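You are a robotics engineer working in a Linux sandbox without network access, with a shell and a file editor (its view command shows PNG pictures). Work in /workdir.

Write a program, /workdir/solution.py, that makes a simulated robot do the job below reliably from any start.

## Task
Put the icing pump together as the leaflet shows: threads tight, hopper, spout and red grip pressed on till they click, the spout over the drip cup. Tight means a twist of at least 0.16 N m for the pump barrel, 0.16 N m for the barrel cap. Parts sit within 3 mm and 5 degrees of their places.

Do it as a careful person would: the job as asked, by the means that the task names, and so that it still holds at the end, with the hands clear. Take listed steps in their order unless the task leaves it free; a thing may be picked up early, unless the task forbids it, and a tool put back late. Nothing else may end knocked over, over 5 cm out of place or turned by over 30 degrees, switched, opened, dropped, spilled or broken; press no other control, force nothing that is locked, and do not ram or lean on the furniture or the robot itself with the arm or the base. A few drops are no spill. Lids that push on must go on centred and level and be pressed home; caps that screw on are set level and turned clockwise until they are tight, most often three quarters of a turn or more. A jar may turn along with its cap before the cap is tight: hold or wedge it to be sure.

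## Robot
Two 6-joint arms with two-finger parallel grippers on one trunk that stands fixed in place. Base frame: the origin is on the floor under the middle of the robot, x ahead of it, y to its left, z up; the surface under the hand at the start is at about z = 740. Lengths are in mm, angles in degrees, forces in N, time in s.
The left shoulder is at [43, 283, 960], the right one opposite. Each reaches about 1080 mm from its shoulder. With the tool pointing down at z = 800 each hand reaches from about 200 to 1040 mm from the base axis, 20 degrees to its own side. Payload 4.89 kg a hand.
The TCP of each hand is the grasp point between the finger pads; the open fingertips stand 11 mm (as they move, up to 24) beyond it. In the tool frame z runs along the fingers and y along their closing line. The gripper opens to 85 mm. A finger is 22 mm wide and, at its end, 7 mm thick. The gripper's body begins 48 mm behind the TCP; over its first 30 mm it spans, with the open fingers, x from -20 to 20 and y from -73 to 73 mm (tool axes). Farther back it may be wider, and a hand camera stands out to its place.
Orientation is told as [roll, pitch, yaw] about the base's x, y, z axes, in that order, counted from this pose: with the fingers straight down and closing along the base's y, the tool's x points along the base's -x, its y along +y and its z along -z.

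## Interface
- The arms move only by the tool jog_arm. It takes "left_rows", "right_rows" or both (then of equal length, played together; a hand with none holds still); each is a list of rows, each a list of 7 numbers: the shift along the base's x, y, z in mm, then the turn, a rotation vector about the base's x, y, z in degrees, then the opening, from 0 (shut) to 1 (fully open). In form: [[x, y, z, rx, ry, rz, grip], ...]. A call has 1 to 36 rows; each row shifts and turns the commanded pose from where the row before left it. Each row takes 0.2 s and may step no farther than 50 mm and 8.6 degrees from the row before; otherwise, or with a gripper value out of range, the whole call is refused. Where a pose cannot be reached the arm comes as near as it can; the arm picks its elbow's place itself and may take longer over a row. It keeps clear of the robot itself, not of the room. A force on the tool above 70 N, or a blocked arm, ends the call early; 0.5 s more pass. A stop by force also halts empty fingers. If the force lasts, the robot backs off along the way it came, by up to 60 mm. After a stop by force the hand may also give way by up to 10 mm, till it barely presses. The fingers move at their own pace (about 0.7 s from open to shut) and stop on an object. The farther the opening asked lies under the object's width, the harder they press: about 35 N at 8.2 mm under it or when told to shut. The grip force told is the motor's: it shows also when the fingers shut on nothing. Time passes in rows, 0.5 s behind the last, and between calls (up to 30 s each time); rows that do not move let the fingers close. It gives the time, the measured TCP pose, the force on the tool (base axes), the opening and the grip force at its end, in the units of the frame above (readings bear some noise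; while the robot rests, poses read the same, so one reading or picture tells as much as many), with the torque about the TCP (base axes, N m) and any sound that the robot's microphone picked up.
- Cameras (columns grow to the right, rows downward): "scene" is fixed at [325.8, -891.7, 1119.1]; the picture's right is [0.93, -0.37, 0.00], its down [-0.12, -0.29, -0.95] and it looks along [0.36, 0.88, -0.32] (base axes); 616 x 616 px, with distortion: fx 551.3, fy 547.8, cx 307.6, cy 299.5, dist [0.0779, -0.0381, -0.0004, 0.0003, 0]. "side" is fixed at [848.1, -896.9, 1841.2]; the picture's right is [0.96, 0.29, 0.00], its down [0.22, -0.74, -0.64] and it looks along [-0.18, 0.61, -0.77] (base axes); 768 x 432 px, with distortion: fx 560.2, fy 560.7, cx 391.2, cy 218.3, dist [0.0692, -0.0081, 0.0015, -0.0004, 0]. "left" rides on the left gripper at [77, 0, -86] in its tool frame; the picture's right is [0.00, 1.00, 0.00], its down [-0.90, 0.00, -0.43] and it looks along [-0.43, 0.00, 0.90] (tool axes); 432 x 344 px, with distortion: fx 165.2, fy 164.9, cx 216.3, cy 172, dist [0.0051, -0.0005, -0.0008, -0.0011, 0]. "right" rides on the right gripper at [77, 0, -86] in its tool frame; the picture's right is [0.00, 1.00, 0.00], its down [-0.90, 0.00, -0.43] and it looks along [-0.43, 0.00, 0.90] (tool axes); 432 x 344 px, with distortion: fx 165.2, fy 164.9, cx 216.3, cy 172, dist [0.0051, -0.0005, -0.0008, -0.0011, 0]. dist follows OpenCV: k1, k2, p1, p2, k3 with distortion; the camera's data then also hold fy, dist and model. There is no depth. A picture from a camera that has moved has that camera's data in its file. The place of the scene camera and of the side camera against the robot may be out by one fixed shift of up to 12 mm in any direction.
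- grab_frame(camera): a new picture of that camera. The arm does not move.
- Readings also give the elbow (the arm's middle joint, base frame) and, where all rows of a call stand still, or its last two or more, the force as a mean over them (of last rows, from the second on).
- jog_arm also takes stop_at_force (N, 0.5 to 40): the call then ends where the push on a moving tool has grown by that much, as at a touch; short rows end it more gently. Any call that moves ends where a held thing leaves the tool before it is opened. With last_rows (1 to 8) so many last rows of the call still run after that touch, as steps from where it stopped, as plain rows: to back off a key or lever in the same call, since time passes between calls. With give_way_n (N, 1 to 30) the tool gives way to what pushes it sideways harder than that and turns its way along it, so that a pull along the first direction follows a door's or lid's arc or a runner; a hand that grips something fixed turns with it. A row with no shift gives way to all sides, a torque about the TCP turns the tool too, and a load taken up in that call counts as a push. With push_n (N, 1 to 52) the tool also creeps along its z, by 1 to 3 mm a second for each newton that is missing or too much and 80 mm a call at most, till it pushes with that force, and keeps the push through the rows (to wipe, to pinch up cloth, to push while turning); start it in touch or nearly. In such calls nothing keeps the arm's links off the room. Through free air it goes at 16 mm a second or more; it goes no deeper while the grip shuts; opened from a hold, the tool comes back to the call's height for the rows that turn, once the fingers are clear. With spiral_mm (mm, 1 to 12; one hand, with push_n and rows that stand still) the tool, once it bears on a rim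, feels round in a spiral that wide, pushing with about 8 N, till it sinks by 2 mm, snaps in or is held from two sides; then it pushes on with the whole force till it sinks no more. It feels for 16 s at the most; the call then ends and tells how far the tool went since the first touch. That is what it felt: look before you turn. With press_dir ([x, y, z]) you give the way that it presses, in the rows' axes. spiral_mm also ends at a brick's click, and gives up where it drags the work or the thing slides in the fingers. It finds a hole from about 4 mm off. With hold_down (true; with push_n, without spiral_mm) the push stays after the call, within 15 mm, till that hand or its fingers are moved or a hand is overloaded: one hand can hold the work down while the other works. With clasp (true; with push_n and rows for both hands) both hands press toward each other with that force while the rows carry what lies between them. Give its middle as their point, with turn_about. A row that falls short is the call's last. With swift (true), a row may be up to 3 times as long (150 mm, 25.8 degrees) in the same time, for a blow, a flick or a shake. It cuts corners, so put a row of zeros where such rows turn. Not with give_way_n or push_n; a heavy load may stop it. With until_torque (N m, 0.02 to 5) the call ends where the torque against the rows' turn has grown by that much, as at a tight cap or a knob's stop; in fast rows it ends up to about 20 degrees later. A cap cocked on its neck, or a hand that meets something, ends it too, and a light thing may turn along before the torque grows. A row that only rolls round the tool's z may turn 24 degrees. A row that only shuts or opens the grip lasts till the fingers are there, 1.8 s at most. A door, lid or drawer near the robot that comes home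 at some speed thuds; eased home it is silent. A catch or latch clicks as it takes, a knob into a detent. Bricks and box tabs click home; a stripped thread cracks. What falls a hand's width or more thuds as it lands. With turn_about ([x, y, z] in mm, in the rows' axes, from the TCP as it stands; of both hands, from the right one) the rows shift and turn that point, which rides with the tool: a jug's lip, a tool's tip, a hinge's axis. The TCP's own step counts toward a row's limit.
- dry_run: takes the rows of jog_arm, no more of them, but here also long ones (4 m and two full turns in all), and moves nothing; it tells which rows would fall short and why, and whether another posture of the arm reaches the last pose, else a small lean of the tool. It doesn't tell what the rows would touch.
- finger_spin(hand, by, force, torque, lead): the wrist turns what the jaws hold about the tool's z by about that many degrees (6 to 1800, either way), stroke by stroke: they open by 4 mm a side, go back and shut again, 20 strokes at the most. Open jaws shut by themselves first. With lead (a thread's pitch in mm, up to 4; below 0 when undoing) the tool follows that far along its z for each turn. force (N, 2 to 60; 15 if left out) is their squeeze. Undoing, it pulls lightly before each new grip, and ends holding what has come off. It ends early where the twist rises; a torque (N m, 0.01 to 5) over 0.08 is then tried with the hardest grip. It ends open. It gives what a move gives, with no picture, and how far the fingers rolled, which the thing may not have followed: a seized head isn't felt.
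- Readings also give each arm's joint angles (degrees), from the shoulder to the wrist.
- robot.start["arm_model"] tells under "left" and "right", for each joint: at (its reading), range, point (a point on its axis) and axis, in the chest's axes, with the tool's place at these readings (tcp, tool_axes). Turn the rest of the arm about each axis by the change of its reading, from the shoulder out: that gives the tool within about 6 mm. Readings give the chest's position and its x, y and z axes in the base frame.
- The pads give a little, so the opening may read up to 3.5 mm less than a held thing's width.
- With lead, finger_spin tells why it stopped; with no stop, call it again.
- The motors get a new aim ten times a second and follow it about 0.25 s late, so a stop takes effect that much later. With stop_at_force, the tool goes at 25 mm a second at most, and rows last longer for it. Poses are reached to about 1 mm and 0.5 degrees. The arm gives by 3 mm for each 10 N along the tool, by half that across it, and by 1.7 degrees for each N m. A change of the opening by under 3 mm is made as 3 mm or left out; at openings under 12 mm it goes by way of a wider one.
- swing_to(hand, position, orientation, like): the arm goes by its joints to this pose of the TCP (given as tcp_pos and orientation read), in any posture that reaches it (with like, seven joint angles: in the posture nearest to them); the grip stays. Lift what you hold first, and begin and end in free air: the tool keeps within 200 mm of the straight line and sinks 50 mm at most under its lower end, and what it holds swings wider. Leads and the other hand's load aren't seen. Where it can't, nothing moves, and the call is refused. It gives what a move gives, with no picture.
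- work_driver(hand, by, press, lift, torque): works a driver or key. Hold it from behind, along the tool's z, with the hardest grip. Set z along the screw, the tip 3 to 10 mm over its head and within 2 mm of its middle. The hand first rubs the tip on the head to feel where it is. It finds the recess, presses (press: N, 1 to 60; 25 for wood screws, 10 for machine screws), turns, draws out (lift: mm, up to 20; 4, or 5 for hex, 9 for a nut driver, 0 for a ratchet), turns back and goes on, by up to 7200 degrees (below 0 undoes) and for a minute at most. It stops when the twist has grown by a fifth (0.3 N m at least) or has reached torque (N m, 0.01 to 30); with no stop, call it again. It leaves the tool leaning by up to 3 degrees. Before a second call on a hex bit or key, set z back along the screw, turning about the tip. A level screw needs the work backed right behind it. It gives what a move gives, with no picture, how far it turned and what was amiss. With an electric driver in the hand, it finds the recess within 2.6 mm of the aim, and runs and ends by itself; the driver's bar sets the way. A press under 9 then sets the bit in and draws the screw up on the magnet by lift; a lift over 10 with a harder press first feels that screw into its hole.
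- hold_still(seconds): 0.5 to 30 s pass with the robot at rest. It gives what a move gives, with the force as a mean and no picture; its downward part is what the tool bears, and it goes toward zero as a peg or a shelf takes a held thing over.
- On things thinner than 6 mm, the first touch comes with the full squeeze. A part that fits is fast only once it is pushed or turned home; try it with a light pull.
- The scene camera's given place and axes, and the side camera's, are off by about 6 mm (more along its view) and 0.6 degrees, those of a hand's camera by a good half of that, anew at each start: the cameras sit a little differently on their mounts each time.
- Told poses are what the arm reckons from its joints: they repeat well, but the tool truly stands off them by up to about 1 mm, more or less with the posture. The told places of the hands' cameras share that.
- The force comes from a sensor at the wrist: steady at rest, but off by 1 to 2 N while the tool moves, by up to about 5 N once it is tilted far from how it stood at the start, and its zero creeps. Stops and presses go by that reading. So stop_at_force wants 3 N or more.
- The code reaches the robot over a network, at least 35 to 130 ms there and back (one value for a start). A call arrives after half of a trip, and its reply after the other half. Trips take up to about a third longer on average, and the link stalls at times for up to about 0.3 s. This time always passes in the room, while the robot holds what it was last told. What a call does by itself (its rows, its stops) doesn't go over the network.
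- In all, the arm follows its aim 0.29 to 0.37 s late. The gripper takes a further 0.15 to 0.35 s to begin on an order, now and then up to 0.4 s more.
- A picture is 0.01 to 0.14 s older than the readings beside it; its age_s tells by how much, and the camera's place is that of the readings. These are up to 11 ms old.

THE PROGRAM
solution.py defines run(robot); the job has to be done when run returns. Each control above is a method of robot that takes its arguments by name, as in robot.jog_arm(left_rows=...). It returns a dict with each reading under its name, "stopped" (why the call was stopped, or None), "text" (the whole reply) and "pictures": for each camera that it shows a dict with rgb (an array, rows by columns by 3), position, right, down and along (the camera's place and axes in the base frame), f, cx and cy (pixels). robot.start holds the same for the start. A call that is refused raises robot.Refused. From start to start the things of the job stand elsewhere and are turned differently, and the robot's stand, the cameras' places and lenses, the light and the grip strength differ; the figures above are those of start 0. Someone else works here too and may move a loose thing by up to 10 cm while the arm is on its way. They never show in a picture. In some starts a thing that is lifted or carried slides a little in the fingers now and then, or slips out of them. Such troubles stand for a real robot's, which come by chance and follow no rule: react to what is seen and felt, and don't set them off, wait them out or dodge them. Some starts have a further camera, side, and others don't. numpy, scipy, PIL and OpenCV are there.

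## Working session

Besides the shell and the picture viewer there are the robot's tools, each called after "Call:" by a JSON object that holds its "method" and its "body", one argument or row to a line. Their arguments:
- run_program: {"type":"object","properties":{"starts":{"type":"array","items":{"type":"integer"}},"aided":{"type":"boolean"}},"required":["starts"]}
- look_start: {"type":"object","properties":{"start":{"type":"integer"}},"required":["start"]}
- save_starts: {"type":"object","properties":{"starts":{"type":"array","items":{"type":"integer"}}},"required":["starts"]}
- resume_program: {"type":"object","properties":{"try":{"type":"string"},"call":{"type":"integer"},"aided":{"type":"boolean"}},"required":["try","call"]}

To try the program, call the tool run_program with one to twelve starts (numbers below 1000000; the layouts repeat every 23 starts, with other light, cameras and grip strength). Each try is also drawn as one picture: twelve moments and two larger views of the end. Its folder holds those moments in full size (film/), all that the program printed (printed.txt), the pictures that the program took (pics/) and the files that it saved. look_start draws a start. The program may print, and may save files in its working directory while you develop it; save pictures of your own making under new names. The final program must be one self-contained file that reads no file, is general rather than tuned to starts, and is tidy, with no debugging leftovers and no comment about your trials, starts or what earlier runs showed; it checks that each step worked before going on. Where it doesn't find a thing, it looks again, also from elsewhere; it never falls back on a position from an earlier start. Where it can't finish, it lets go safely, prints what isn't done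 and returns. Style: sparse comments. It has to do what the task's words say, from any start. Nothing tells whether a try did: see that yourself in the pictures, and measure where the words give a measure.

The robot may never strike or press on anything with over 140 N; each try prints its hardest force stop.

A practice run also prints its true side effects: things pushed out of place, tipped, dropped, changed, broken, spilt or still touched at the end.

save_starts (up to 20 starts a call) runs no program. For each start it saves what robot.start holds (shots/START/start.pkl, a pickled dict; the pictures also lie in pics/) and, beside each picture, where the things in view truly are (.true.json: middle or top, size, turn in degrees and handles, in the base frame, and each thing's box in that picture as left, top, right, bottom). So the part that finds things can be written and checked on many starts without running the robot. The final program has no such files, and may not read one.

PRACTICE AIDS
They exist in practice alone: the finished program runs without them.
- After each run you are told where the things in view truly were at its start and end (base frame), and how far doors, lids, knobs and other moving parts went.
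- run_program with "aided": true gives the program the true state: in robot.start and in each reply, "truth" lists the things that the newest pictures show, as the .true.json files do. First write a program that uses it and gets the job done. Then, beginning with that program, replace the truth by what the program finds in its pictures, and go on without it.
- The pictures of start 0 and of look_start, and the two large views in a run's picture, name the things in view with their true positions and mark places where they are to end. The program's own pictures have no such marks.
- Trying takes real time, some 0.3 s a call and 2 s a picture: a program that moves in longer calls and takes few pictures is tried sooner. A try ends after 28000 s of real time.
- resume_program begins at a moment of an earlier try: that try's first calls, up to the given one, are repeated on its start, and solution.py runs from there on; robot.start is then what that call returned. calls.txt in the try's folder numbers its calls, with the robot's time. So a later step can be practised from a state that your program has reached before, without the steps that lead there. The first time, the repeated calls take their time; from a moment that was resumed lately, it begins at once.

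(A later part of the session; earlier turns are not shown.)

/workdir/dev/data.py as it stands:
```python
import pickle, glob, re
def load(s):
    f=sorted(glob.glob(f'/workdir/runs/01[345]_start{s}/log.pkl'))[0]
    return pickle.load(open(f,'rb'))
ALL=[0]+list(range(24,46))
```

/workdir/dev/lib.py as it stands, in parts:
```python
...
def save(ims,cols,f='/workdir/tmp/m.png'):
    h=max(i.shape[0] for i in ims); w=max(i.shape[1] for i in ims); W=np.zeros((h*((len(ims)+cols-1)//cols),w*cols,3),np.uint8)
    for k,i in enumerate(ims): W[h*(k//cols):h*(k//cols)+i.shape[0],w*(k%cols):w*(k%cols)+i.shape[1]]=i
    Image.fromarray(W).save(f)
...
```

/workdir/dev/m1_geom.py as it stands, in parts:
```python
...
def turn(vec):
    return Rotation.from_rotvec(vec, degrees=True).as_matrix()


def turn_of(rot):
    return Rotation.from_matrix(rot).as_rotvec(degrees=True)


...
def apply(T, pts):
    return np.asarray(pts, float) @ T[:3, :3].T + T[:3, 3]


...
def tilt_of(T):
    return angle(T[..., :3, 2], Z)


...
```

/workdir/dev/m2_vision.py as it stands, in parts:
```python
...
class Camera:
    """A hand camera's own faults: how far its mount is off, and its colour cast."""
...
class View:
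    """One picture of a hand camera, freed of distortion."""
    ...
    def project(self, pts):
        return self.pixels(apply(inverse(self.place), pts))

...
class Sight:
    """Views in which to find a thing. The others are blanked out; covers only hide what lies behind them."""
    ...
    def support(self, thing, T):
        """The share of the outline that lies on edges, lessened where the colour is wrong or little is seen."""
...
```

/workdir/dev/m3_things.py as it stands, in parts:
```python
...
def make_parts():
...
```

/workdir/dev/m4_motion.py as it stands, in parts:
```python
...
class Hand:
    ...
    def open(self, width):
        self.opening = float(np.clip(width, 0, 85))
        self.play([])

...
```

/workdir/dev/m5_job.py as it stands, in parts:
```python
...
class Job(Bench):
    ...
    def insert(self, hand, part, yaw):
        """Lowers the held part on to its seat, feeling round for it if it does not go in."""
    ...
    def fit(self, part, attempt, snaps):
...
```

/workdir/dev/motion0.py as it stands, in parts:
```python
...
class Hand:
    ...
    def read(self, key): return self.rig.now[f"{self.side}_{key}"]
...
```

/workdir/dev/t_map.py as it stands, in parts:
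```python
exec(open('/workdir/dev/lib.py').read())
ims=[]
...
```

View /workdir/tmp/m.png

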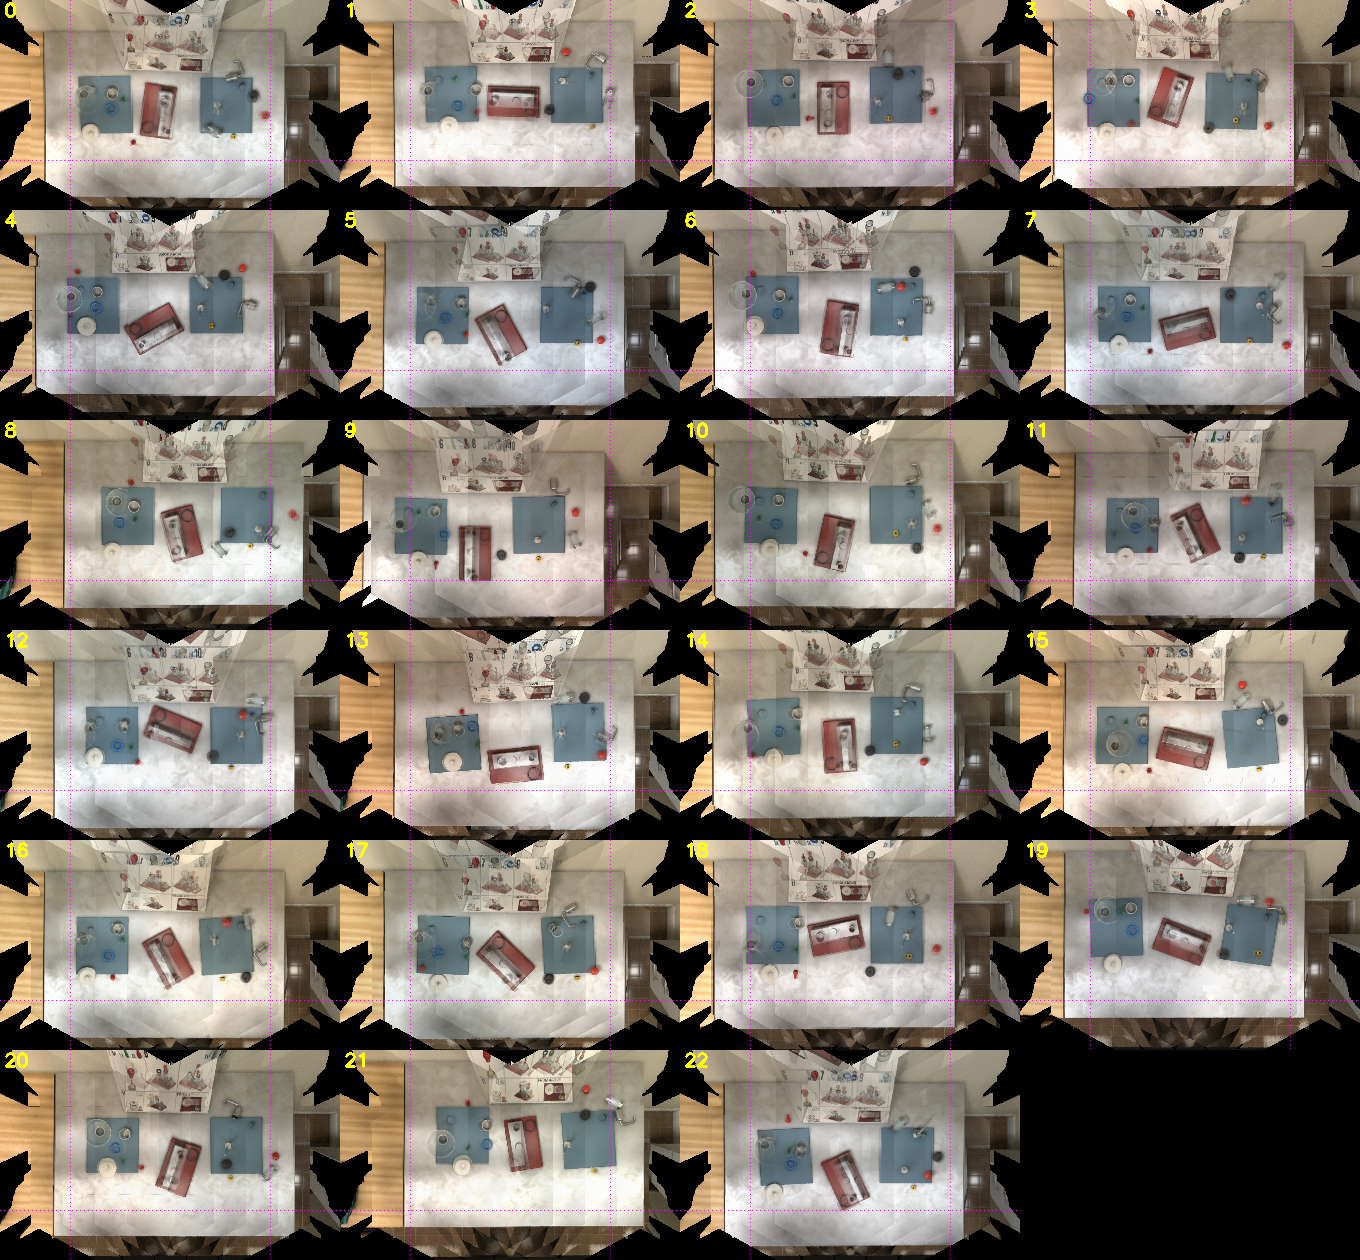

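```bash
cd /workdir; for s in 17 32 44 27 26 30; do echo "== $s"; grep -B5 -A3 "SPIRAL" runs/017_start$s/printed.txt | grep -E "gripped|hover|in hand|down|SPIRAL|SLID|spun|sits|touch" | sed 's/stopped in row.*one/SANK/' | cut -c1-200; done
```

```text
== 17
  [360 p121 1000s] hover base base [602.1  24.6 780.4] t0 {err [ 0.1 -0.4  3.4] 0} 0.60 [0.32 0.08] 0.56
  [360 p121 1000s] in hand outlet valve [637.2 105.  852.7] t1 {err [-1.8  0.  -2.3] -0} 0.30 0.44 [-1.9   0.01  2.23] [-0.    0.71  0.  ] 3.30
  [360 p121 1000s] SLID
  [362 p121 1004s] down 19.18 [-0.32  0.35]
  [365 p121 1011s] SPIRAL SANK -2.10 [0.55 0.69]
  [368 p122 1014s] sits outlet valve [639.4 106.3 807.8] t0 {err [-0.6 -0.7 -1.2] 0} False 0.29 [-0.08 -0.22 -1.02] 1.07 0.30
  [510 p162 1356s] gripped 4.30 35.10
  [514 p163 1366s] hover base base [600.6  24.1 780.4] t0 {err [-1.4 -0.9  3.4] 0} 0.54 [-1.12 -0.38] 1.34
  [514 p163 1366s] in hand hopper [526.7 -11.7 892.7] t0 {err [-0.3  1.3 -0.3] 0} 0.29 0.35 [-0.13 -0.04  0.82] [ 0.02  0.22 -0.  ] 1.09
  [516 p163 1371s] down 13.56 [-0.2  -0.58]
  [520 p163 1393s] SPIRAL None 0.79 [1.21 1.82]
  [526 p163 1403s] touch [ 0.08  0.07 -0.11]
== 32
  [198 p65 649s] gripped 36.00 37.90
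  [202 p66 659s] hover base base [538.7 179.1 780.4] t0 {err [-1.3  0.1  3.4] 0} 0.58 [-0.45  0.29] 0.59
  [202 p66 659s] in hand grip [549.  209.2 936.8] t0 {err [ 0.  -0.8 -0.2] 0} 0.34 0.41 [0.6  0.01 0.02] [0.   0.22 0.  ] 0.60
  [204 p66 663s] down 8.20 [0.46 0.48]
  [209 p66 686s] SPIRAL None 0.01 [-0.4  -1.48]
  [215 p66 696s] touch [ 0.1  -0.08 -0.94]
  [288 p86 872s] hover base base [540.  179.4 780.4] t0 {err [0.  0.4 3.4] 0} 0.60 [0.38 0.42] 0.87
  [288 p86 872s] in hand outlet valve [622.8 207.2 853. ] t0 {err [-1.2 -0.8 -2. ] -1} 0.26 0.37 [-1.88 -0.    1.7 ] [0.   0.03 0.  ] 2.56
  [288 p86 872s] SLID
  [290 p86 876s] down 19.49 [ 0.07 -0.48]
  [293 p86 882s] SPIRAL SANK -1.51 [ 0.27 -1.22]
  [296 p87 885s] sits outlet valve [625.1 208.2 807.6] t0 {err [-0.9 -0.8 -1.4] 0} False 0.29 [ 0.18 -0.13 -1.22] 1.26 0.28
== 44
  [197 p64 679s] gripped 22.00 40.00
  [201 p65 688s] hover base base [731.8 -63.1 780.4] t0 {err [-0.2  0.9  3.4] 0} 0.62 [-0.13  0.28] 0.45
  [201 p65 688s] in hand collar [736.2 -31.4 929.6] t2 {err [-0.8  1.6  0.6] -178} 0.44 0.67 [ 1.26 -0.   -1.13] [-0.  -1.6  0. ] 2.20
  [201 p65 688s] SLID
  [203 p65 694s] down 1.95 [-0.05  0.16]
  [207 p65 715s] SPIRAL None 1.85 [-0.49  0.05]
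  [210 p66 720s] hover base base [731.7 -63.1 780.4] t0 {err [-0.3  0.9  3.4] 0} 0.62 [-0.18  0.34] 0.43
  [210 p66 720s] in hand collar [737.5 -32.4 929.6] t1 {err [-0.5  1.6  1.6] -178} 0.62 0.67 [ 0.16  0.01 -0.6 ] [ 0.  -0.5  0. ] 0.76
  [212 p66 727s] down 1.65 [-0.48 -0.25]
== 27
  [193 p63 588s] gripped 49.70 36.20
  [197 p64 598s] hover base base [608.2  82.  780.4] t0 {err [0.2 1.  3.4] 0} 0.60 [-0.35  0.06] 0.45
  [197 p64 598s] in hand cap [578.1  77.2 929.6] t0 {err [ 0.1  0.2 -0.4] 0} 0.33 0.61 [ 0.59 -0.01  0.32] [ 0.   -0.14  0.  ] 0.73
  [199 p64 605s] down 3.98 [-0.83 -0.5 ]
  [202 p64 616s] SPIRAL SANK -0.02 [-0.19 -0.73]
  [205 p64 683s] spun None 910.00 -3.93 72.40
  [206 p64 720s] spun the twist at the wrist rose to the torque asked for 1113.00 -4.43 72.00
  [209 p65 724s] sits cap [577.6  76.4 862.6] t0 {err [ 0.6  0.4 -0.4] 0} False 0.62 [-0.01 -0.27 -0.31] 0.39 0.24
== 26
  [176 p59 606s] gripped 23.40 35.70
  [180 p60 614s] hover base base [713.7  99.2 780.5] t0 {err [-0.3  1.2  3.5] 0} 0.59 [ 0.06 -0.74] 1.17
  [180 p60 614s] in hand collar [693.3  73.3 930.5] t4 {err [-0.7  0.3  1.5] 4} 0.24 0.36 [ 2.65  0.01 -1.62] [ 0.    3.45 -0.  ] 3.51
  [180 p60 614s] SLID
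  [182 p60 617s] down 29.76 [0.36 0.18]
  [187 p60 643s] SPIRAL None 2.05 [ 0.82 -2.07]
  [190 p61 647s] hover base base [713.5  99.4 780.5] t0 {err [-0.5  1.4  3.5] 0} 0.58 [-0.16 -0.54] 1.00
  [190 p61 647s] in hand collar [693.9  73.4 929.1] t3 {err [-1.1  0.4  1.1] 3} 0.19 0.37 [ 1.74  0.01 -0.46] [ 0.    2.93 -0.  ] 1.99
  [190 p61 647s] SLID
  [192 p61 654s] down 2.66 [ 0.19 -0.63]
  [195 p61 663s] SPIRAL SANK 2.34 [ 2.   -3.17]
  [198 p62 666s] sits collar [693.7  74.9 878.8] t0 {err [-1.3  0.9  0.8] 0} False 0.52 [0.46 0.21 0.81] 0.99 0.48
== 30
  [256 p80 808s] gripped 12.10 38.30
  [260 p81 817s] hover base base [607.   16.6 780.4] t0 {err [ 1.  -0.4  3.4] 0} 0.54 [ 0.33 -0.01] 0.76
  [260 p81 817s] in hand outlet valve [658.4 -57.6 854.3] t1 {err [ 0.4  1.4 -0.7] 0} 0.19 0.26 [-1.59 -0.    0.06] [ 0.   -0.95  0.  ] 1.60
  [262 p81 821s] down 19.91 [-0.25  0.26]
  [265 p81 832s] SPIRAL SANK -0.18 [0.15 1.62]
  [268 p82 835s] sits outlet valve [656.8 -58.  809.4] t0 {err [ 0.8 -0.   0.4] 0} False 0.30 [-0.14 -0.18  0.52] 0.60 0.21
```

```bash
cd /workdir; grep -h -B1 SLID runs/01[67]_start*/printed.txt | grep "in hand" | sed 's/^ *\[[^]]*\] in hand //' | sort | cut -c1-170; echo; grep -h "spun" runs/01[67]_start*/printed.txt | sed 's/^ *\[[^]]*\] spun //' | cut -c1-150 | sort | awk '{print}' | head -40
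```

```text
barrel [ 440.4 -519.7  823.6] t10 {err [1.4 0.3 0.6] -3} 0.23 0.38 [ 2.44 -0.02 -1.05] [0.01 0.29 0.02] 2.80
barrel [ 520.5 -339.1  801.6] t91 {err [0.5 0.9 0.6] -1} 0.22 0.45 [1.33 0.05 0.43] [ 0.   -0.62  0.02] 1.62
barrel [ 738.5 -138.5  827.6] t1 {err [-0.5  0.5  0.6] -0} 0.21 0.43 [-0.74 -0.03 -1.45] [ 0.   -0.49  0.  ] 1.66
cap [556.8  -5.8 928.2] t0 {err [ 0.8  0.2 -1.8] 0} 0.41 0.59 [-0.71 -0.01  1.68] [ 0.  -0.3  0. ] 1.94
cap [694.4  74.2 928.6] t1 {err [ 0.4  1.2 -1.4] -2} 0.20 0.37 [0.15 0.04 1.56] [-0.    0.72 -0.  ] 1.88
collar [ 541.8 -401.6  790.9] t19 {err [ 0.8 -0.6  0.9] -1} 0.04 0.68 [-1.04 -0.02 -1.36] [-0.    1.46 -0.  ] 2.16
collar [636.3 -15.6 930.3] t2 {err [-1.7  0.4  0.3] 2} 0.43 0.61 [ 1.01 -0.01 -0.79] [-0.   -1.18 -0.  ] 1.66
collar [693.3  73.3 930.5] t4 {err [-0.7  0.3  1.5] 4} 0.24 0.36 [ 2.65  0.01 -1.62] [ 0.    3.45 -0.  ] 3.51
collar [693.9  73.4 929.1] t3 {err [-1.1  0.4  1.1] 3} 0.19 0.37 [ 1.74  0.01 -0.46] [ 0.    2.93 -0.  ] 1.99
collar [736.2 -31.4 929.6] t2 {err [-0.8  1.6  0.6] -178} 0.44 0.67 [ 1.26 -0.   -1.13] [-0.  -1.6  0. ] 2.20
grip [ 635.7 -239.7  807.5] t2 {err [-3.3 -0.7  1.5] 1} 0.28 0.51 [ 2.73  0.01 -4.42] [-0.    1.53  0.  ] 5.32
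grip [637.4  14.6 938. ] t2 {err [ 0.4 -0.4  0. ] 2} 0.22 0.36 [ 0.73  0.01 -0.42] [-0.   -1.73 -0.  ] 1.79
hopper [496.6  35.4 893.1] t1 {err [-1.4 -0.6 -0.9] 1} 0.22 0.38 [-1.98 -0.03  1.02] [ 0.02 -0.51  0.  ] 2.33
hopper [554.8  11.4 891.9] t0 {err [-0.2 -0.6 -0.1] -1} 0.26 0.49 [-0.13 -0.04  2.52] [ 0.01 -0.09  0.  ] 2.59
hopper [614.4  98.4 893.1] t0 {err [-0.6 -0.6 -0.9] 0} 0.20 0.37 [-2.06 -0.03  1.1 ] [ 0.02 -0.48  0.  ] 2.43
hopper [635.4  30.3 893.9] t0 {err [ 0.4 -0.7 -0.1] 0} 0.25 0.35 [-1.52 -0.03  0.17] [ 0.01 -0.43  0.  ] 1.56
inlet valve [460.8 258.1 801.4] t17 {err [-0.2 -0.9  0.4] -3} 0.28 0.56 [-0.27  0.04 -0.69] [0.   2.62 0.  ] 2.49
inlet valve [558.8 -29.6 850.5] t3 {err [ 1.8 -0.6 -4.5] 3} 0.31 0.45 [-2.12 -0.    3.72] [ 0.    2.68 -0.  ] 5.60
lid [551.3  58.3 920.7] t0 {err [-0.7  0.3 -2.3] 0} 0.29 0.42 [-0.36 -0.07  2.35] [ 0.01 -0.45  0.  ] 2.73
lid [583.9 115.5 926.1] t3 {err [-0.1 -0.5 -1.9] -0} 0.26 0.58 [ 0.06 -0.01 -1.84] [ 0.    2.59 -0.  ] 3.95
outlet valve [622.8 207.2 853. ] t0 {err [-1.2 -0.8 -2. ] -1} 0.26 0.37 [-1.88 -0.    1.7 ] [0.   0.03 0.  ] 2.56
outlet valve [637.2 105.  852.7] t1 {err [-1.8  0.  -2.3] -0} 0.30 0.44 [-1.9   0.01  2.23] [-0.    0.71  0.  ] 3.30
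outlet valve [809.2 -22.5 853.8] t0 {err [-0.8 -1.5 -1.2] -1} 0.27 0.39 [-1.38 -0.    0.98] [ 0.    0.14 -0.  ] 1.78
piston [692.8  78.3 936.9] t1 {err [-1.2  2.3 -0.1] 1} 0.31 0.50 [ 1.98  0.04 -0.29] [-0.01 -0.68 -0.  ] 3.17
ring [526.9 -12.  853.5] t2 {err [-0.1 -1.  -0.5] 2} 0.33 0.64 [-1.32  0.03  0.26] [-0.   -1.51 -0.  ] 1.63
spout [ 658.2 -322.1  801.9] t92 {err [-1.8 -1.1 -1.1] -2} 0.29 0.45 [-0.98  0.01  0.04] [ 0.    2.03 -0.  ] 2.76
spout [ 701.3 -360.2  828.9] t0 {err [ 0.3  0.8 -0.1] -1} 0.17 0.42 [-1.51  0.04 -0.03] [-0.01 -0.1  -0.01] 1.54
spout [746.9  86.6 885.3] t3 {err [-0.1  1.6  2.3] -1} 0.19 0.41 [ 3.59 -0.03  1.72] [-0.    2.81 -0.  ] 6.03
spout [747.7  86.2 888.3] t2 {err [-0.3  1.2  1.3] -0} 0.22 0.41 [ 2.75 -0.01  0.6 ] [-0.01  1.75  0.  ] 3.42

None 1000.00 -3.83 73.50
None 1010.00 -4.79 60.30
None 1010.00 -6.44 71.80
None 1020.00 -4.48 60.10
None 1040.00 -2.94 72.80
None 1040.00 -4.82 72.80
None 1050.00 -3.94 73.20
None 1050.00 -4.64 74.00
None 1070.00 -3.33 73.20
None 1070.00 -5.67 60.00
None 900.00 -4.49 57.90
None 910.00 -3.93 72.40
None 910.00 -4.23 71.60
None 920.00 -3.49 58.10
None 920.00 -4.28 58.00
None 930.00 -3.84 73.30
None 930.00 -4.18 58.00
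None 930.00 -4.98 60.50
None 940.00 -3.48 58.00
None 950.00 -3.18 60.10
None 950.00 -4.18 60.50
None 950.00 -4.43 72.90
None 990.00 -3.74 73.90
the twist at the wrist rose to the torque asked for 1029.00 -5.39 58.20
the twist at the wrist rose to the torque asked for 1037.00 -3.58 59.20
the twist at the wrist rose to the torque asked for 1038.00 -5.23 72.00
the twist at the wrist rose to the torque asked for 1047.00 -3.99 58.30
the twist at the wrist rose to the torque asked for 1049.00 -4.68 60.50
the twist at the wrist rose to the torque asked for 1049.00 -4.78 58.00
the twist at the wrist rose to the torque asked for 1057.00 -4.38 58.00
the twist at the wrist rose to the torque asked for 1057.00 -4.58 59.20
the twist at the wrist rose to the torque asked for 1059.00 -3.54 73.00
the twist at the wrist rose to the torque asked for 1060.00 -3.83 74.00
the twist at the wrist rose to the torque asked for 1061.00 -4.88 60.10
the twist at the wrist rose to the torque asked for 1065.00 -3.73 73.60
the twist at the wrist rose to the torque asked for 1068.00 -2.44 72.40
the twist at the wrist rose to the torque asked for 1068.00 -3.54 73.20
the twist at the wrist rose to the torque asked for 1069.00 -4.62 72.00
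the twist at the wrist rose to the torque asked for 1069.00 -4.78 58.30
the twist at the wrist rose to the torque asked for 1070.00 -2.93 73.70
```

```bash
cd /workdir; for r in 016_start25 017_start17; do echo "== $r"; grep -B3 -A3 "slipped out" runs/$r/printed.txt | cut -c1-170; done; python - <<'E'
import sys; sys.path.insert(0,'dev')
from data import *
for n in ('stroke collar','gasket ring','plunger grip','barrel cap','pump barrel','spout','inlet valve','hopper lid'):
    print(n,[int(load(s)['truth'][n]['tilt']) for s in ALL])
E
grep -n -E "^ *(8[0-9]|20[2-6])[ .:]" runs/017_start17/calls.txt | tail -5 | cut -c1-200
```

```text
== 016_start25
  [79 p36 212s] gripped 38.50 36.20
  [82 p36 217s] heard thud
  [82 p36 217s] stopped stopped in row 6 (right hand): the held thing left the tool; the commanded pose is now the measured one
barrel: the barrel slipped out
  [90 p39 231s] track barrel [ 855.1 -190.5  768.5] t92 {err [ 1.1  0.5 -0.5] 2} [0.00 0.36 0.23 0.13 0.04 0.14] False
  [96 p42 245s] track barrel [ 854.6 -190.4  769.1] t91 {err [0.6 0.6 0.1] 1} [0.43 0.43 0.22 0.19 0.11 0.20] False
  [96 p42 245s] neighbour cap [ 826.3 -237.4  757.9] t0 {err [ 0.3  0.6 -0.1] 0} [0.73] True
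--
  [342 p103 1007s] pre-grasp ring [701.7 368.9 754.3] t0 {err [ 0.7 -1.1  0.3] 0} 0.68 [ 0.12 -0.15  0.  ]
  [345 p103 1014s] gripped 51.80 17.80
  [348 p103 1018s] stopped stopped in row 4 (left hand): the held thing left the tool; the commanded pose is now the measured one
ring: the ring slipped out
  [356 p106 1035s] track ring [700.  368.4 754.3] t0 {err [ 1.  -0.6  0.3] 0} [0.35 0.85 0.25 0.22 0.17 0.84] True
  [362 p109 1049s] track ring [699.8 368.2 754.3] t0 {err [ 0.8 -0.8  0.3] 0} [0.86 0.86 0.21 0.20 0.18 0.86] True
  [362 p109 1049s] neighbour cup [797.2 310.5 765.1] t0 {err [ 0.2 -0.5  0.1] 0} [0.73] True
--
  [416 p125 1190s] pre-grasp spout [ 756.2 -378.3  757.5] t112 {err [ 0.2 -0.3 -0.5] -2} 0.43 [ 0.2  -0.53 -0.01]
  [419 p125 1197s] gripped 36.00 35.40
  [422 p125 1204s] stopped stopped in row 17 (right hand): the held thing left the tool; the commanded pose is now the measured one
spout: the spout slipped out
  [430 p128 1221s] track spout [ 551.4 -305.7  753.3] t99 {err [ 53.4 110.3   1.3] 9} [0.00 0.08 0.08 0.07 0.06 0.14] False
  [476 p150 1314s] guess spout [ 498.4 -415.3  751.5] t88 {err [ 0.4  0.7 -0.5] -2} [0.56 0.34 0.11 0.08 0.05 0.04]
  [483 p153 1340s] track spout [ 498.2 -415.8  752.2] t89 {err [0.2 0.2 0.2] -1} [0.61 0.61 0.33 0.22 0.06 0.09] False
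== 017_start17
  [202 p68 636s] gripped 35.60 37.70
  [205 p68 641s] heard thud
  [205 p68 641s] stopped stopped in row 8 (right hand): the held thing left the tool; the commanded pose is now the measured one
grip: the grip slipped out
  [213 p71 660s] track grip [ 651.4 -245.5  765.7] t71 {err [  0.4 -10.5  -0.3] 7} [0.00 0.30 0.27 0.25 0.25 0.24] False
  [258 p93 748s] guess grip [ 651.  -234.7  765.6] t63 {err [ 0.   0.3 -0.4] -1} [0.55 0.33 0.30 0.29 0.29 0.20]
  [265 p96 770s] track grip [ 651.2 -234.7  765.2] t65 {err [ 0.2  0.3 -0.8] 1} [0.61 0.62 0.28 0.27 0.27 0.14] False
--
  [430 p141 1165s] pre-grasp spout [ 819.  -306.6  756.3] t90 {err [ 0.   0.4 -0.7] -0} 0.49 [-0.09  0.28  0.52]
  [433 p141 1172s] gripped 36.00 37.40
  [435 p141 1174s] stopped stopped in row 4 (right hand): the held thing left the tool; the commanded pose is now the measured one
spout: the spout slipped out
  [443 p144 1191s] track spout [ 825.5 -320.7  755. ] t91 {err [-0.5  0.3 -2. ] 1} [0.03 0.42 0.37 0.30 0.19 0.10] False
  [449 p147 1206s] track spout [ 825.2 -320.6  757. ] t90 {err [-0.8  0.4  0. ] -0} [0.44 0.56 0.38 0.28 0.20 0.12] False
  [449 p147 1206s] plan right [0.30 [35.80 0 44 0 None 0] 44.80 False 40.00 130.16 [ 635.72 -307.17  750.  ] 0.00]
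stroke collar [0, 90, 0, 0, 0, 0, 90, 0, 0, 0, 0, 0, 90, 0, 0, 90, 90, 90, 0, 0, 0, 90, 0]
gasket ring [0, 0, 0, 0, 0, 0, 0, 0, 0, 0, 0, 0, 0, 0, 0, 0, 0, 0, 0, 0, 0, 0, 0]
plunger grip [0, 0, 0, 0, 0, 0, 0, 0, 0, 0, 0, 0, 0, 0, 0, 0, 0, 0, 0, 0, 180, 0, 0]
barrel cap [21, 20, 0, 4, 19, 17, 0, 0, 0, 0, 13, 14, 0, 0, 18, 0, 13, 13, 0, 0, 0, 0, 0]
pump barrel [92, 92, 92, 78, 93, 102, 92, 84, 92, 92, 92, 102, 92, 87, 92, 92, 93, 0, 92, 92, 92, 92, 82]
spout [90, 90, 114, 104, 90, 90, 90, 87, 89, 90, 90, 90, 75, 92, 90, 88, 90, 90, 90, 90, 110, 90, 0]
inlet valve [0, 0, 103, 0, 0, 0, 0, 0, 0, 103, 0, 0, 0, 0, 0, 0, 0, 0, 103, 0, 0, 0, 103]
hopper lid [0, 10, 0, 9, 0, 0, 0, 13, 8, 9, 10, 11, 0, 0, 12, 2, 13, 0, 0, 8, 0, 12, 8]
202:202 636.3 s jog_arm
203:203 637.8 s jog_arm
204:204 639.2 s jog_arm
205:205 641.2 s jog_arm
206:206 642.8 s jog_arm
```

```bash
cd /workdir; sed -n '200,375p' dev/m2_vision.py
```

```text
        a, b = dot(gx, gx) - dot(gy, gy), 2 * dot(gx, gy)
        size, across = np.hypot(a, b) ** 0.5, np.arctan2(b, a) / 2
        v, u = np.indices(size.shape, np.float32)
        sides = [cv2.remap(size, u + s * np.cos(across), v + s * np.sin(across), cv2.INTER_LINEAR) for s in (-1, 1)]
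        edge = np.clip((size - 0.01) / 0.025, 0, 1) * (size >= np.maximum(*sides))
        layers = [edge * np.clip(-np.cos(2 * (across - np.pi * k / self.BINS)), 0, 1) ** 3 for k in range(self.BINS)]
        layers = np.array([np.minimum(3 * cv2.GaussianBlur(np.float32(m), (0, 0), 1.2), 1) for m in layers])
        return np.int8(100 * (layers - cv2.GaussianBlur(layers.mean(0), (0, 0), 5)))

    def bins(self, way):
        return np.round(np.arctan2(way[..., 1], way[..., 0]) * (self.BINS / np.pi)).astype(np.int32) % self.BINS

    def edges(self, shape, T, free, covers, reach, slide=0):
        """Pairs outline points with the picture's edges within reach pixels: points, normals, offsets, weights.

        With slide, the outline is first shifted as a whole, by up to so many pixels, to where it fits best."""
        eye = apply(inverse(T), self.eye)
        gap = max(shape.radius / 40, 1.5 * norm(eye - shape.centre) / self.focal[0])
        pts, ways = shape.outline(eye, gap, [(c.shape, inverse(c.pose) @ T) for c in covers])
        uv = self.project(apply(T, pts))
        along = unit(self.project(apply(T, pts + 0.1 * ways)) - uv)
        pts = apply(T, pts)
        keep = self.at(free, uv) & ((pts - self.eye) @ self.place[:3, 2] > 20)
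        pts, uv, along = pts[keep], uv[keep], along[keep]
        if not len(pts):
            return pts, uv, np.zeros(0), np.zeros(0)
        normal, shift = along[:, ::-1] * [1, -1], np.zeros(2)
        if slide:
            shifts = grid(*[np.arange(-slide, slide + 1)] * 2)
            shift = shifts[self.at(self.response, uv + shifts[:, None], self.bins(along)).sum(1).argmax()]
        s = np.arange(-reach - 1, reach + 1.01, 0.5)
        line = (uv + shift)[:, None] + normal[:, None] * s[:, None]
        cuts = [cv2.remap(self.soft, np.float32(line + k * along[:, None]), None, cv2.INTER_CUBIC) for k in (-1, 0, 1)]
        mean = sum(cuts) / 3
        step = norm(mean[:, 2:] - mean[:, :-2])
        skew = norm(cuts[2] - cuts[0])[:, 2:-2] / 2
        before, here, after, s = step[:, :-2], step[:, 1:-1], step[:, 2:], s[2:-2]
        strength = np.clip((here - 1.5 * skew - 0.005) / 0.03, 0, 1) * (here >= after) * (here > before)
        best = np.arange(len(pts)), (strength * np.minimum(here, 0.1) ** 0.5 * np.exp(-2 * (s / reach) ** 2)).argmax(1)
        fine = np.clip(0.25 * (before - after) / np.minimum(before - 2 * here + after, -1e-6), -0.25, 0.25)
        return pts, normal, s[best[1]] + fine[best] + normal @ shift, strength[best]


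class Sight:
    """Views in which to find a thing. The others are blanked out; covers only hide what lies behind them."""

    def __init__(self, views, others=(), covers=()):
        self.views, self.covers = [(v, v.free(others)) for v in views], covers

    def fit(self, thing, T, slack=(9, 9, 9, 9, 9, 9), reaches=(4, 3, 2, 1.5, 1.5), slide=0, axes=np.eye(3), camera=None):
        """The pose near T whose outline fits best. slack (mm, degrees, along axes) holds it back; a camera given is set right too."""
        stiff = 1 / np.square(np.r_[slack, [6.0] * 3 + [0.8] * 3 if camera else [1e-5] * 6])
        total = np.zeros(12)
        for turn_number, reach in enumerate(reaches):
            middle, rows, offs, weights = apply(T, thing.shape.centre), [], [], []
            for view, free in self.views:
                pts, normal, off, weight = view.edges(thing.shape, T, free, self.covers, reach, slide * (turn_number == 0))
                seen, g = apply(inverse(view.place), pts), normal * view.focal
                g = np.c_[g, -dot(g, seen[:, :2]) / seen[:, 2]] / seen[:, 2:]
                world = g @ view.place[:3, :3].T
                rows.append(np.c_[world @ axes, np.radians(np.cross(pts - middle, world)) @ axes, -g, -np.radians(np.cross(seen, g))])
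                offs.append(off)
                weights.append(weight)
            J, off, weight = np.vstack(rows), np.concatenate(offs), np.concatenate(weights)
            x = np.zeros(12)
            for scale in (reach + slide * (turn_number == 0), reach / 2, reach / 3, reach / 3):
                w = weight / (1 + ((off - J @ x) / scale) ** 2)
                x = np.linalg.solve(J.T * w @ J + np.diag(stiff), J.T @ (w * off) - stiff * total)
            total += x
            rot = turn(axes @ x[3:6])
            T = pose(middle - rot @ middle + axes @ x[:3], rot) @ T
            if camera:
                camera.error = camera.error @ pose(x[6:9], turn(x[9:]))
        return T

    def support(self, thing, T):
        """The share of the outline that lies on edges, lessened where the colour is wrong or little is seen."""
        hits, total, tinted = 0.0, 0.0, []
        for view, free in self.views:
            _, _, off, weight = view.edges(thing.shape, T, free, self.covers, 1.5)
            hits, total = hits + (weight * np.exp(-(off / 0.9) ** 2)).sum(), total + len(off)
            uv = view.project(apply(T, thing.core))
            tinted += list(view.at(view.tint(thing.colour), uv)[view.at(free, uv)])
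        return hits / (total + 2 * min(thing.shape.radius, 50)) * min(1.0, sum(tinted) / (len(tinted) + 1) / 0.6)

    def settle(self, thing, T, floor, slide=0):
        """Fits the thing as it can rest near T, leaning or flat on the floor: support, pose and whether it is flat."""
        shape = thing.shape
        T = self.fit(thing, T, (9, 9, 9, 4, 4, 6), (3, 2, 1.5, 1.5), slide)
        gap = floor.gap(apply(T, shape.skin))
        fits = [(self.support(thing, T) / (1 + (gap / (15 if gap > 0 else 8)) ** 2), T, False)]
        if abs(T[2, 2]) > 0.85:
            rot, middle = swing(T[:3, 2], Z * np.sign(T[2, 2])) @ T[:3, :3], apply(T, shape.centre)
            F = pose(middle - rot @ shape.centre, rot)
            F = self.fit(thing, shifted(F, -Z * floor.gap(apply(F, shape.skin))), (9, 9, 0.05, 0.01, 0.01, 6), (3, 2, 1.5, 1.5))
            if abs(floor.gap(apply(F, shape.skin))) < 1:
                fits.append((self.support(thing, F) * 1.1, F, True))
        return max(fits, key=lambda f: f[0])

    def rate(self, thing, rot, middle, thin=1):
        """Like support, but rough and for many poses, given as rotations and places of the thing's centre."""
        shape = thing.shape
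        tree, table = shape.sketches
        hits, total, tinted, tried = np.zeros((4, len(rot)), np.float32)
        for view, free in self.views:
            centre = np.float32(apply(inverse(view.place), middle))
            near = (centre[:, 2] > 30) & (norm(centre) < 330 + 1.5 * shape.radius)
            near = np.flatnonzero(near & (abs(view.pixels(centre) - view.size / 2) < view.size * 0.6).all(1))
            for i in np.array_split(near, len(near) // 4000 + 1):
                R, c = np.float32(rot[i].transpose(0, 2, 1) @ view.place[:3, :3]), centre[i, None]
                edge = table[tree.query(-unit((R @ c.transpose(0, 2, 1))[..., 0]))[1]][:, :, ::thin]
                pts = (edge[:, 0] - np.float32(shape.centre)) @ R + c
                uv = view.pixels(pts)
                ok = view.at(free, uv)
                hits[i] += (view.at(view.response, uv, view.bins(view.pixels(pts + edge[:, 1] @ R) - uv)) * ok).sum(1)
                total[i] += ok.sum(1)
                uv = view.pixels(np.float32(thing.core[::thin] - shape.centre) @ R + c)
                ok = view.at(free, uv)
                tinted[i] += (view.at(view.tint(thing.colour), uv) & ok).sum(1)
                tried[i] += ok.sum(1)
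        return (hits / 100 / (total + 48 / thin) + 0.1) * np.minimum(1, tinted / (tried + 1) / 0.7)

    def likely(self, thing, spots):
        """For each spot, how much of the thing's colour and how many edges the views show round it."""
        tinted, busy, seen = np.zeros((3, len(spots)))
        for view, free in self.views:
            uv, far = view.project(spots), (spots - view.eye) @ view.place[:3, 2]
            ok = view.at(free, uv) & (far > 30) & (norm(spots - view.eye) < 330 + thing.shape.radius)
            blur = (int(thing.shape.radius * 1.2) | 1,) * 2
            tinted += ok * view.at(cv2.blur(np.float32(view.tint(thing.colour) & free), blur), uv)
            busy += ok * view.at(cv2.blur(np.float32(view.response.max(0) * free), blur), uv)
            seen += ok
        return np.minimum(tinted, 0.2 * seen) * busy / (seen + 0.5) ** 2

    def search(self, thing, spots, floor, rng, keep=6):
        """The best fits of the thing, resting in any way at any of these spots on the floor."""
        shape, found = thing.shape, []
        spots = spots[np.argsort(-self.likely(thing, spots + Z * min(shape.radius / 2, 15)))]
        for rots in thing.rests:
            some = spots[:thing.tries // len(rots)]
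            rot = np.repeat(rots, len(some), 0)
            middle = np.tile(some, (len(rots), 1)) - Z * ((shape.hull - shape.centre) @ rots[0][2]).min()
            first = np.argsort(-self.rate(thing, rot, middle, thin=2))[:2000]
            first = first[distinct(rot[first], middle[first], thing, 6, 40)]
            found.append((rot[first], middle[first]))
        rot, middle = (np.vstack(a) for a in zip(*found))
        feet = shape.hull[::len(shape.hull) // 40 + 1] - shape.centre
        for spread in (1.0, 1.0, 0.7, 0.7, 0.5, 0.4, 0.3):
            jitter = rng.normal(size=(2, len(rot), 16, 3)) * spread * (np.arange(16) > 0)[:, None]
            rots = turn(jitter[0].reshape(-1, 3) * min(8, 300 / shape.radius)) @ np.repeat(rot, 16, 0)
            middles = (middle[:, None] + jitter[1] * 2).reshape(-1, 3)
            gap = floor.gap(feet @ rots.transpose(0, 2, 1) + middles[:, None])
            score = (self.rate(thing, rots, middles) / (1 + (gap / 20) ** 2)).reshape(-1, 16)
            best = (np.arange(len(rot)) * 16 + score.argmax(1))[np.argsort(-score.max(1))]
            rot, middle = rots[best], middles[best]
        fits = [self.near(middle[i], shape.radius).settle(thing, pose(middle[i] - rot[i] @ shape.centre, rot[i]), floor)
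                for i in distinct(rot, middle, thing, 8, keep)]
        return sorted(fits, key=lambda f: -f[0])

    def near(self, point, radius):
        """The few views that show this place best."""
        close = Sight([], covers=self.covers)
        seeing = [(v, f) for v, f in self.views if v.at(f, v.project(point)) or radius > 100]
        close.views = sorted(seeing, key=lambda s: norm(s[0].eye - point))[:4 if radius < 100 else 8] or self.views[:1]
        return close


def distinct(rot, middle, thing, apart, count):
    """The first poses of a list that differ from all those taken before them."""
    taken, left = [], np.ones(len(rot), bool)
    while left.any() and len(taken) < count:
        i = left.argmax()
        taken.append(i)
        alike = dot(rot[:, :, thing.telling], rot[i, :, thing.telling]) > 0.85
        left &= ~(alike & (norm(middle - middle[i]) < apart) & (dot(rot[:, :, 2], rot[i, :, 2]) > 0.85))
    return taken
```

```bash
cd /workdir; cat >> dev/lib.py <<'E'
def run_log(r): return pickle.load(open(f'/workdir/runs/{r}/log.pkl','rb'))['log']
def view_of(e):
    cam=Camera(); cam.error,cam.white=e['error'],e['white']; p=dict(e['pic']); p['rgb']=cv2.imdecode(p['png'],1)
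    return View(p,cam,e['width'])
E
cat > dev/t_collar.py <<'E'
exec(open('/workdir/dev/lib.py').read())
P=make_parts(); ims=[]
for r in ('017_start44','017_start17','016_start24','017_start26','017_start43','017_start45'):
    L=run_log(r); pics={e['n']:e for e in L if e['kind']=='pic'}
    for tag in ('pre-grasp','sits'):
        e=[e for e in L if e['kind']=='est' and e['name']=='collar' and e['tag']==tag][-1]
        v=view_of(pics[e['pics']]); c=v.project(apply(e['T'],P['collar'].shape.centre)).astype(int)
        im=np.uint8(v.rgb[c[1]-26:c[1]+26,c[0]-26:c[0]+26]*255); im=cv2.resize(im,None,fx=4,fy=4,interpolation=cv2.INTER_CUBIC)
        cv2.putText(im,f"{r[9:]} {tag[:3]} tilt{e['truth']['tilt']:.0f}",(2,14),0,0.5,(255,0,255),1); ims.append(im)
print(e['truth'])
save(ims,6)
E
python dev/t_collar.py
```

```text
{'name': 'stroke collar', 'centre': [557.0, -6.0, 878.0], 'size': [24.0, 24.0, 14.0], 'yaw': -71.0, 'tilt': 0, 'foot_top_z': [871.0, 885.0]}
```

View /workdir/tmp/m.png

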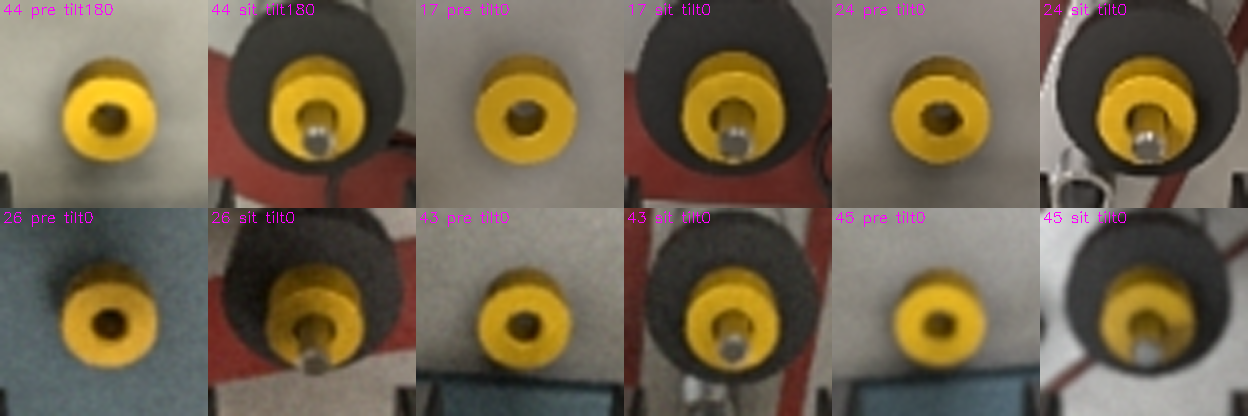

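```bash
cd /workdir; cat > dev/t_hold.py <<'E'
exec(open('/workdir/dev/lib.py').read())
import glob,collections
P=make_parts(); R=collections.defaultdict(list)
def cen(n,T): return apply(T,[0,-32.5,39.5] if n=='spout' else P[n].shape.centre)
for f in sorted(glob.glob('/workdir/runs/01[67]_start*')):
    r=os.path.basename(f); L=run_log(r); pics={e['n']:e for e in L if e['kind']=='pic'}; seen=set()
    for e in L:
        if e['kind']!='est' or e['tag']!='in hand' or not e['truth']: continue
        p=pics[e['pics']]; n=e['name']; part=P[n]; v=view_of(p); S=Sight([v]); T=p['tool']@p['hold']; A=p['tool'][:3,:3]
        ray=(apply(T,part.shape.centre)-v.eye)@A; B=A@turn(Y*np.degrees(np.arctan2(ray[0],ray[2])))
        out=[T]
        for slack,ax in (((4,.05,4,.05,5,.05),A),((4,.05,.5,.05,5,.05),B),((4,.05,.2,.05,5,.05),B),((4,.05,.2,.05,.5,.05),B)):
            fits=[S.fit(part,T,slack,(3,2,1.5,1.5),s,ax) for s in(0,10)]
            out.append(max(fits,key=lambda U:S.support(part,U)))
        t=e['truth']
        R[n].append(dict(run=r,err=[(cen(n,U)-t['centre'])@A for U in out],tilt=[tilt_of(U) for U in out],tt=t['tilt'],sup=[S.support(part,U) for U in out],
             d=[np.r_[(cen(n,U)-cen(n,T))@B,turn_of(U[:3,:3]@T[:3,:3].T)@A] for U in out],seat=tilt_of(T)<0.5 and tilt_of(p['tool'])>179))
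pickle.dump(dict(R),open('/workdir/tmp/hold.pkl','wb'))
for n,rs in R.items():
    rs=[r for r in rs if r['seat']]; E=np.array([r['err'] for r in rs]); D=np.array([r['d'] for r in rs])
    print(n,len(rs))
    for k in range(5): print('   ',k,'x %5.2f±%.2f z %5.2f±%.2f'%(E[:,k,0].mean(),E[:,k,0].std(),E[:,k,2].mean(),E[:,k,2].std()),' across %5.2f±%.2f along %5.2f±%.2f rot %5.2f±%.2f'%(D[:,k,0].mean(),D[:,k,0].std(),D[:,k,2].mean(),D[:,k,2].std(),D[:,k,4].mean(),D[:,k,4].std()))
E
python dev/t_hold.py
```

```text
barrel 14
    0 x -0.35±0.70 z  0.17±0.37  across  0.00±0.00 along  0.00±0.00 rot  0.00±0.00
    1 x -0.13±0.79 z -0.32±0.47  across -0.07±0.39 along -0.53±0.49 rot  0.26±0.21
    2 x -0.26±0.70 z -0.11±0.40  across -0.07±0.38 along -0.29±0.27 rot  0.32±0.20
    3 x -0.37±0.64 z  0.06±0.42  across -0.07±0.38 along -0.08±0.08 rot  0.35±0.20
    4 x -0.38±0.64 z  0.04±0.42  across -0.09±0.37 along -0.09±0.08 rot  0.29±0.15
piston 13
    0 x  0.09±0.38 z  0.35±0.35  across  0.00±0.00 along  0.00±0.00 rot  0.00±0.00
    1 x  1.01±1.19 z -1.20±1.30  across  0.03±0.72 along -1.81±1.36 rot -0.64±0.67
    2 x  0.11±0.73 z  0.26±0.50  across -0.02±0.72 along -0.10±0.08 rot -0.09±0.34
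    3 x  0.07±0.71 z  0.33±0.50  across -0.02±0.71 along -0.02±0.01 rot -0.07±0.32
    4 x  0.08±0.67 z  0.34±0.49  across -0.01±0.69 along -0.01±0.01 rot -0.07±0.11
cap 14
    0 x -0.06±0.41 z  0.17±0.44  across  0.00±0.00 along  0.00±0.00 rot  0.00±0.00
    1 x -0.29±0.43 z  0.52±0.62  across  0.02±0.50 along  0.41±0.67 rot  0.08±0.62
    2 x -0.13±0.40 z  0.28±0.38  across  0.01±0.49 along  0.14±0.23 rot  0.33±0.57
    3 x -0.07±0.41 z  0.20±0.39  across  0.01±0.49 along  0.03±0.05 rot  0.43±0.56
    4 x -0.07±0.42 z  0.22±0.39  across  0.01±0.49 along  0.05±0.06 rot  0.17±0.20
collar 14
    0 x -0.15±0.75 z  0.17±0.34  across  0.00±0.00 along  0.00±0.00 rot  0.00±0.00
    1 x  0.80±0.81 z -0.81±0.61  across  0.21±0.29 along -1.35±0.66 rot -0.62±1.96
    2 x  0.05±0.68 z  0.19±0.43  across  0.17±0.30 along -0.10±0.05 rot -1.18±1.80
    3 x -0.01±0.67 z  0.26±0.44  across  0.16±0.30 along -0.02±0.01 rot -1.23±1.79
    4 x  0.06±0.69 z  0.29±0.44  across  0.23±0.28 along -0.02±0.01 rot -0.10±0.12
grip 14
    0 x -0.17±0.72 z  0.04±0.36  across  0.00±0.00 along  0.00±0.00 rot  0.00±0.00
    1 x  0.09±0.79 z -0.45±0.64  across -0.07±0.40 along -0.54±0.72 rot -0.76±0.90
    2 x -0.20±0.65 z -0.11±0.45  across -0.11±0.37 along -0.10±0.15 rot -0.68±0.71
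    3 x -0.25±0.66 z -0.04±0.44  across -0.12±0.36 along -0.02±0.03 rot -0.72±0.75
    4 x -0.26±0.67 z -0.06±0.43  across -0.14±0.36 along -0.02±0.03 rot -0.06±0.07
inlet valve 14
    0 x -0.07±0.74 z  0.28±0.32  across  0.00±0.00 along  0.00±0.00 rot  0.00±0.00
    1 x -2.04±1.07 z  2.87±1.10  across -0.27±0.41 along  3.24±1.37 rot  1.79±0.70
    2 x -0.34±0.55 z  0.17±0.36  across -0.28±0.39 along  0.05±0.05 rot -0.10±0.87
    3 x -0.29±0.56 z  0.15±0.36  across -0.26±0.37 along  0.01±0.01 rot -0.23±0.83
    4 x -0.35±0.56 z  0.11±0.38  across -0.33±0.42 along  0.01±0.01 rot  0.02±0.07
outlet valve 14
    0 x  0.22±0.45 z  0.15±0.25  across  0.00±0.00 along  0.00±0.00 rot  0.00±0.00
    1 x -1.08±0.57 z  1.18±0.93  across -0.53±0.27 along  1.56±1.07 rot  0.40±0.72
    2 x -0.29±0.42 z -0.13±0.29  across -0.57±0.26 along  0.03±0.03 rot -0.22±0.88
    3 x -0.30±0.43 z -0.17±0.26  across -0.61±0.27 along  0.01±0.00 rot -0.34±0.90
    4 x -0.31±0.42 z -0.18±0.29  across -0.62±0.26 along  0.01±0.01 rot -0.02±0.07
ring 14
    0 x  0.08±0.32 z  0.30±0.26  across  0.00±0.00 along  0.00±0.00 rot  0.00±0.00
    1 x -0.10±0.50 z  0.41±0.32  across -0.08±0.41 along  0.19±0.42 rot -1.13±0.63
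    2 x -0.03±0.40 z  0.30±0.25  across -0.09±0.41 along  0.06±0.14 rot -1.03±0.51
    3 x -0.00±0.36 z  0.26±0.27  across -0.09±0.41 along  0.01±0.03 rot -0.99±0.49
    4 x  0.01±0.37 z  0.20±0.26  across -0.12±0.42 along -0.05±0.04 rot -0.48±0.23
cup 15
    0 x -0.06±0.43 z -0.10±0.22  across  0.00±0.00 along  0.00±0.00 rot  0.00±0.00
    1 x -0.10±0.63 z -0.25±0.69  across -0.12±0.21 along -0.11±0.81 rot -0.38±0.35
    2 x -0.12±0.49 z -0.21±0.39  across -0.11±0.22 along -0.06±0.41 rot -0.37±0.36
    3 x -0.14±0.43 z -0.18±0.22  across -0.11±0.22 along -0.02±0.10 rot -0.38±0.38
    4 x -0.13±0.43 z -0.19±0.23  across -0.10±0.22 along -0.03±0.11 rot -0.23±0.18
spout 15
    0 x -0.02±0.67 z -0.40±0.76  across  0.00±0.00 along  0.00±0.00 rot  0.00±0.00
    1 x -0.01±1.30 z  0.48±2.33  across  0.57±0.81 along  0.69±2.30 rot  0.00±0.66
    2 x  0.29±0.72 z -0.18±0.59  across  0.39±0.59 along  0.01±0.14 rot -0.12±0.65
    3 x  0.29±0.71 z -0.18±0.58  across  0.39±0.60 along  0.00±0.03 rot -0.12±0.65
    4 x  0.25±0.68 z -0.20±0.58  across  0.35±0.56 along  0.00±0.02 rot -0.01±0.22
hopper 14
    0 x -0.13±0.81 z -0.38±0.68  across  0.00±0.00 along  0.00±0.00 rot  0.00±0.00
    1 x -0.38±0.63 z  0.13±0.55  across  0.02±0.64 along  0.57±0.87 rot -0.28±0.24
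    2 x -0.34±0.63 z  0.05±0.48  across  0.03±0.63 along  0.49±0.72 rot -0.25±0.24
    3 x -0.23±0.68 z -0.14±0.40  across  0.03±0.63 along  0.27±0.37 rot -0.18±0.28
    4 x -0.22±0.67 z -0.14±0.40  across  0.04±0.63 along  0.26±0.38 rot -0.16±0.25
lid 14
    0 x  0.16±0.50 z  1.47±0.94  across  0.00±0.00 along  0.00±0.00 rot  0.00±0.00
    1 x  0.17±0.36 z  1.43±0.45  across -0.01±0.61 along -0.03±0.84 rot  0.40±0.77
    2 x  0.19±0.32 z  1.39±0.42  across -0.03±0.56 along -0.08±0.53 rot  0.42±0.69
    3 x  0.17±0.35 z  1.40±0.64  across -0.03±0.52 along -0.06±0.18 rot  0.42±0.63
    4 x  0.17±0.35 z  1.43±0.64  across -0.02±0.52 along -0.03±0.17 rot  0.21±0.34
```

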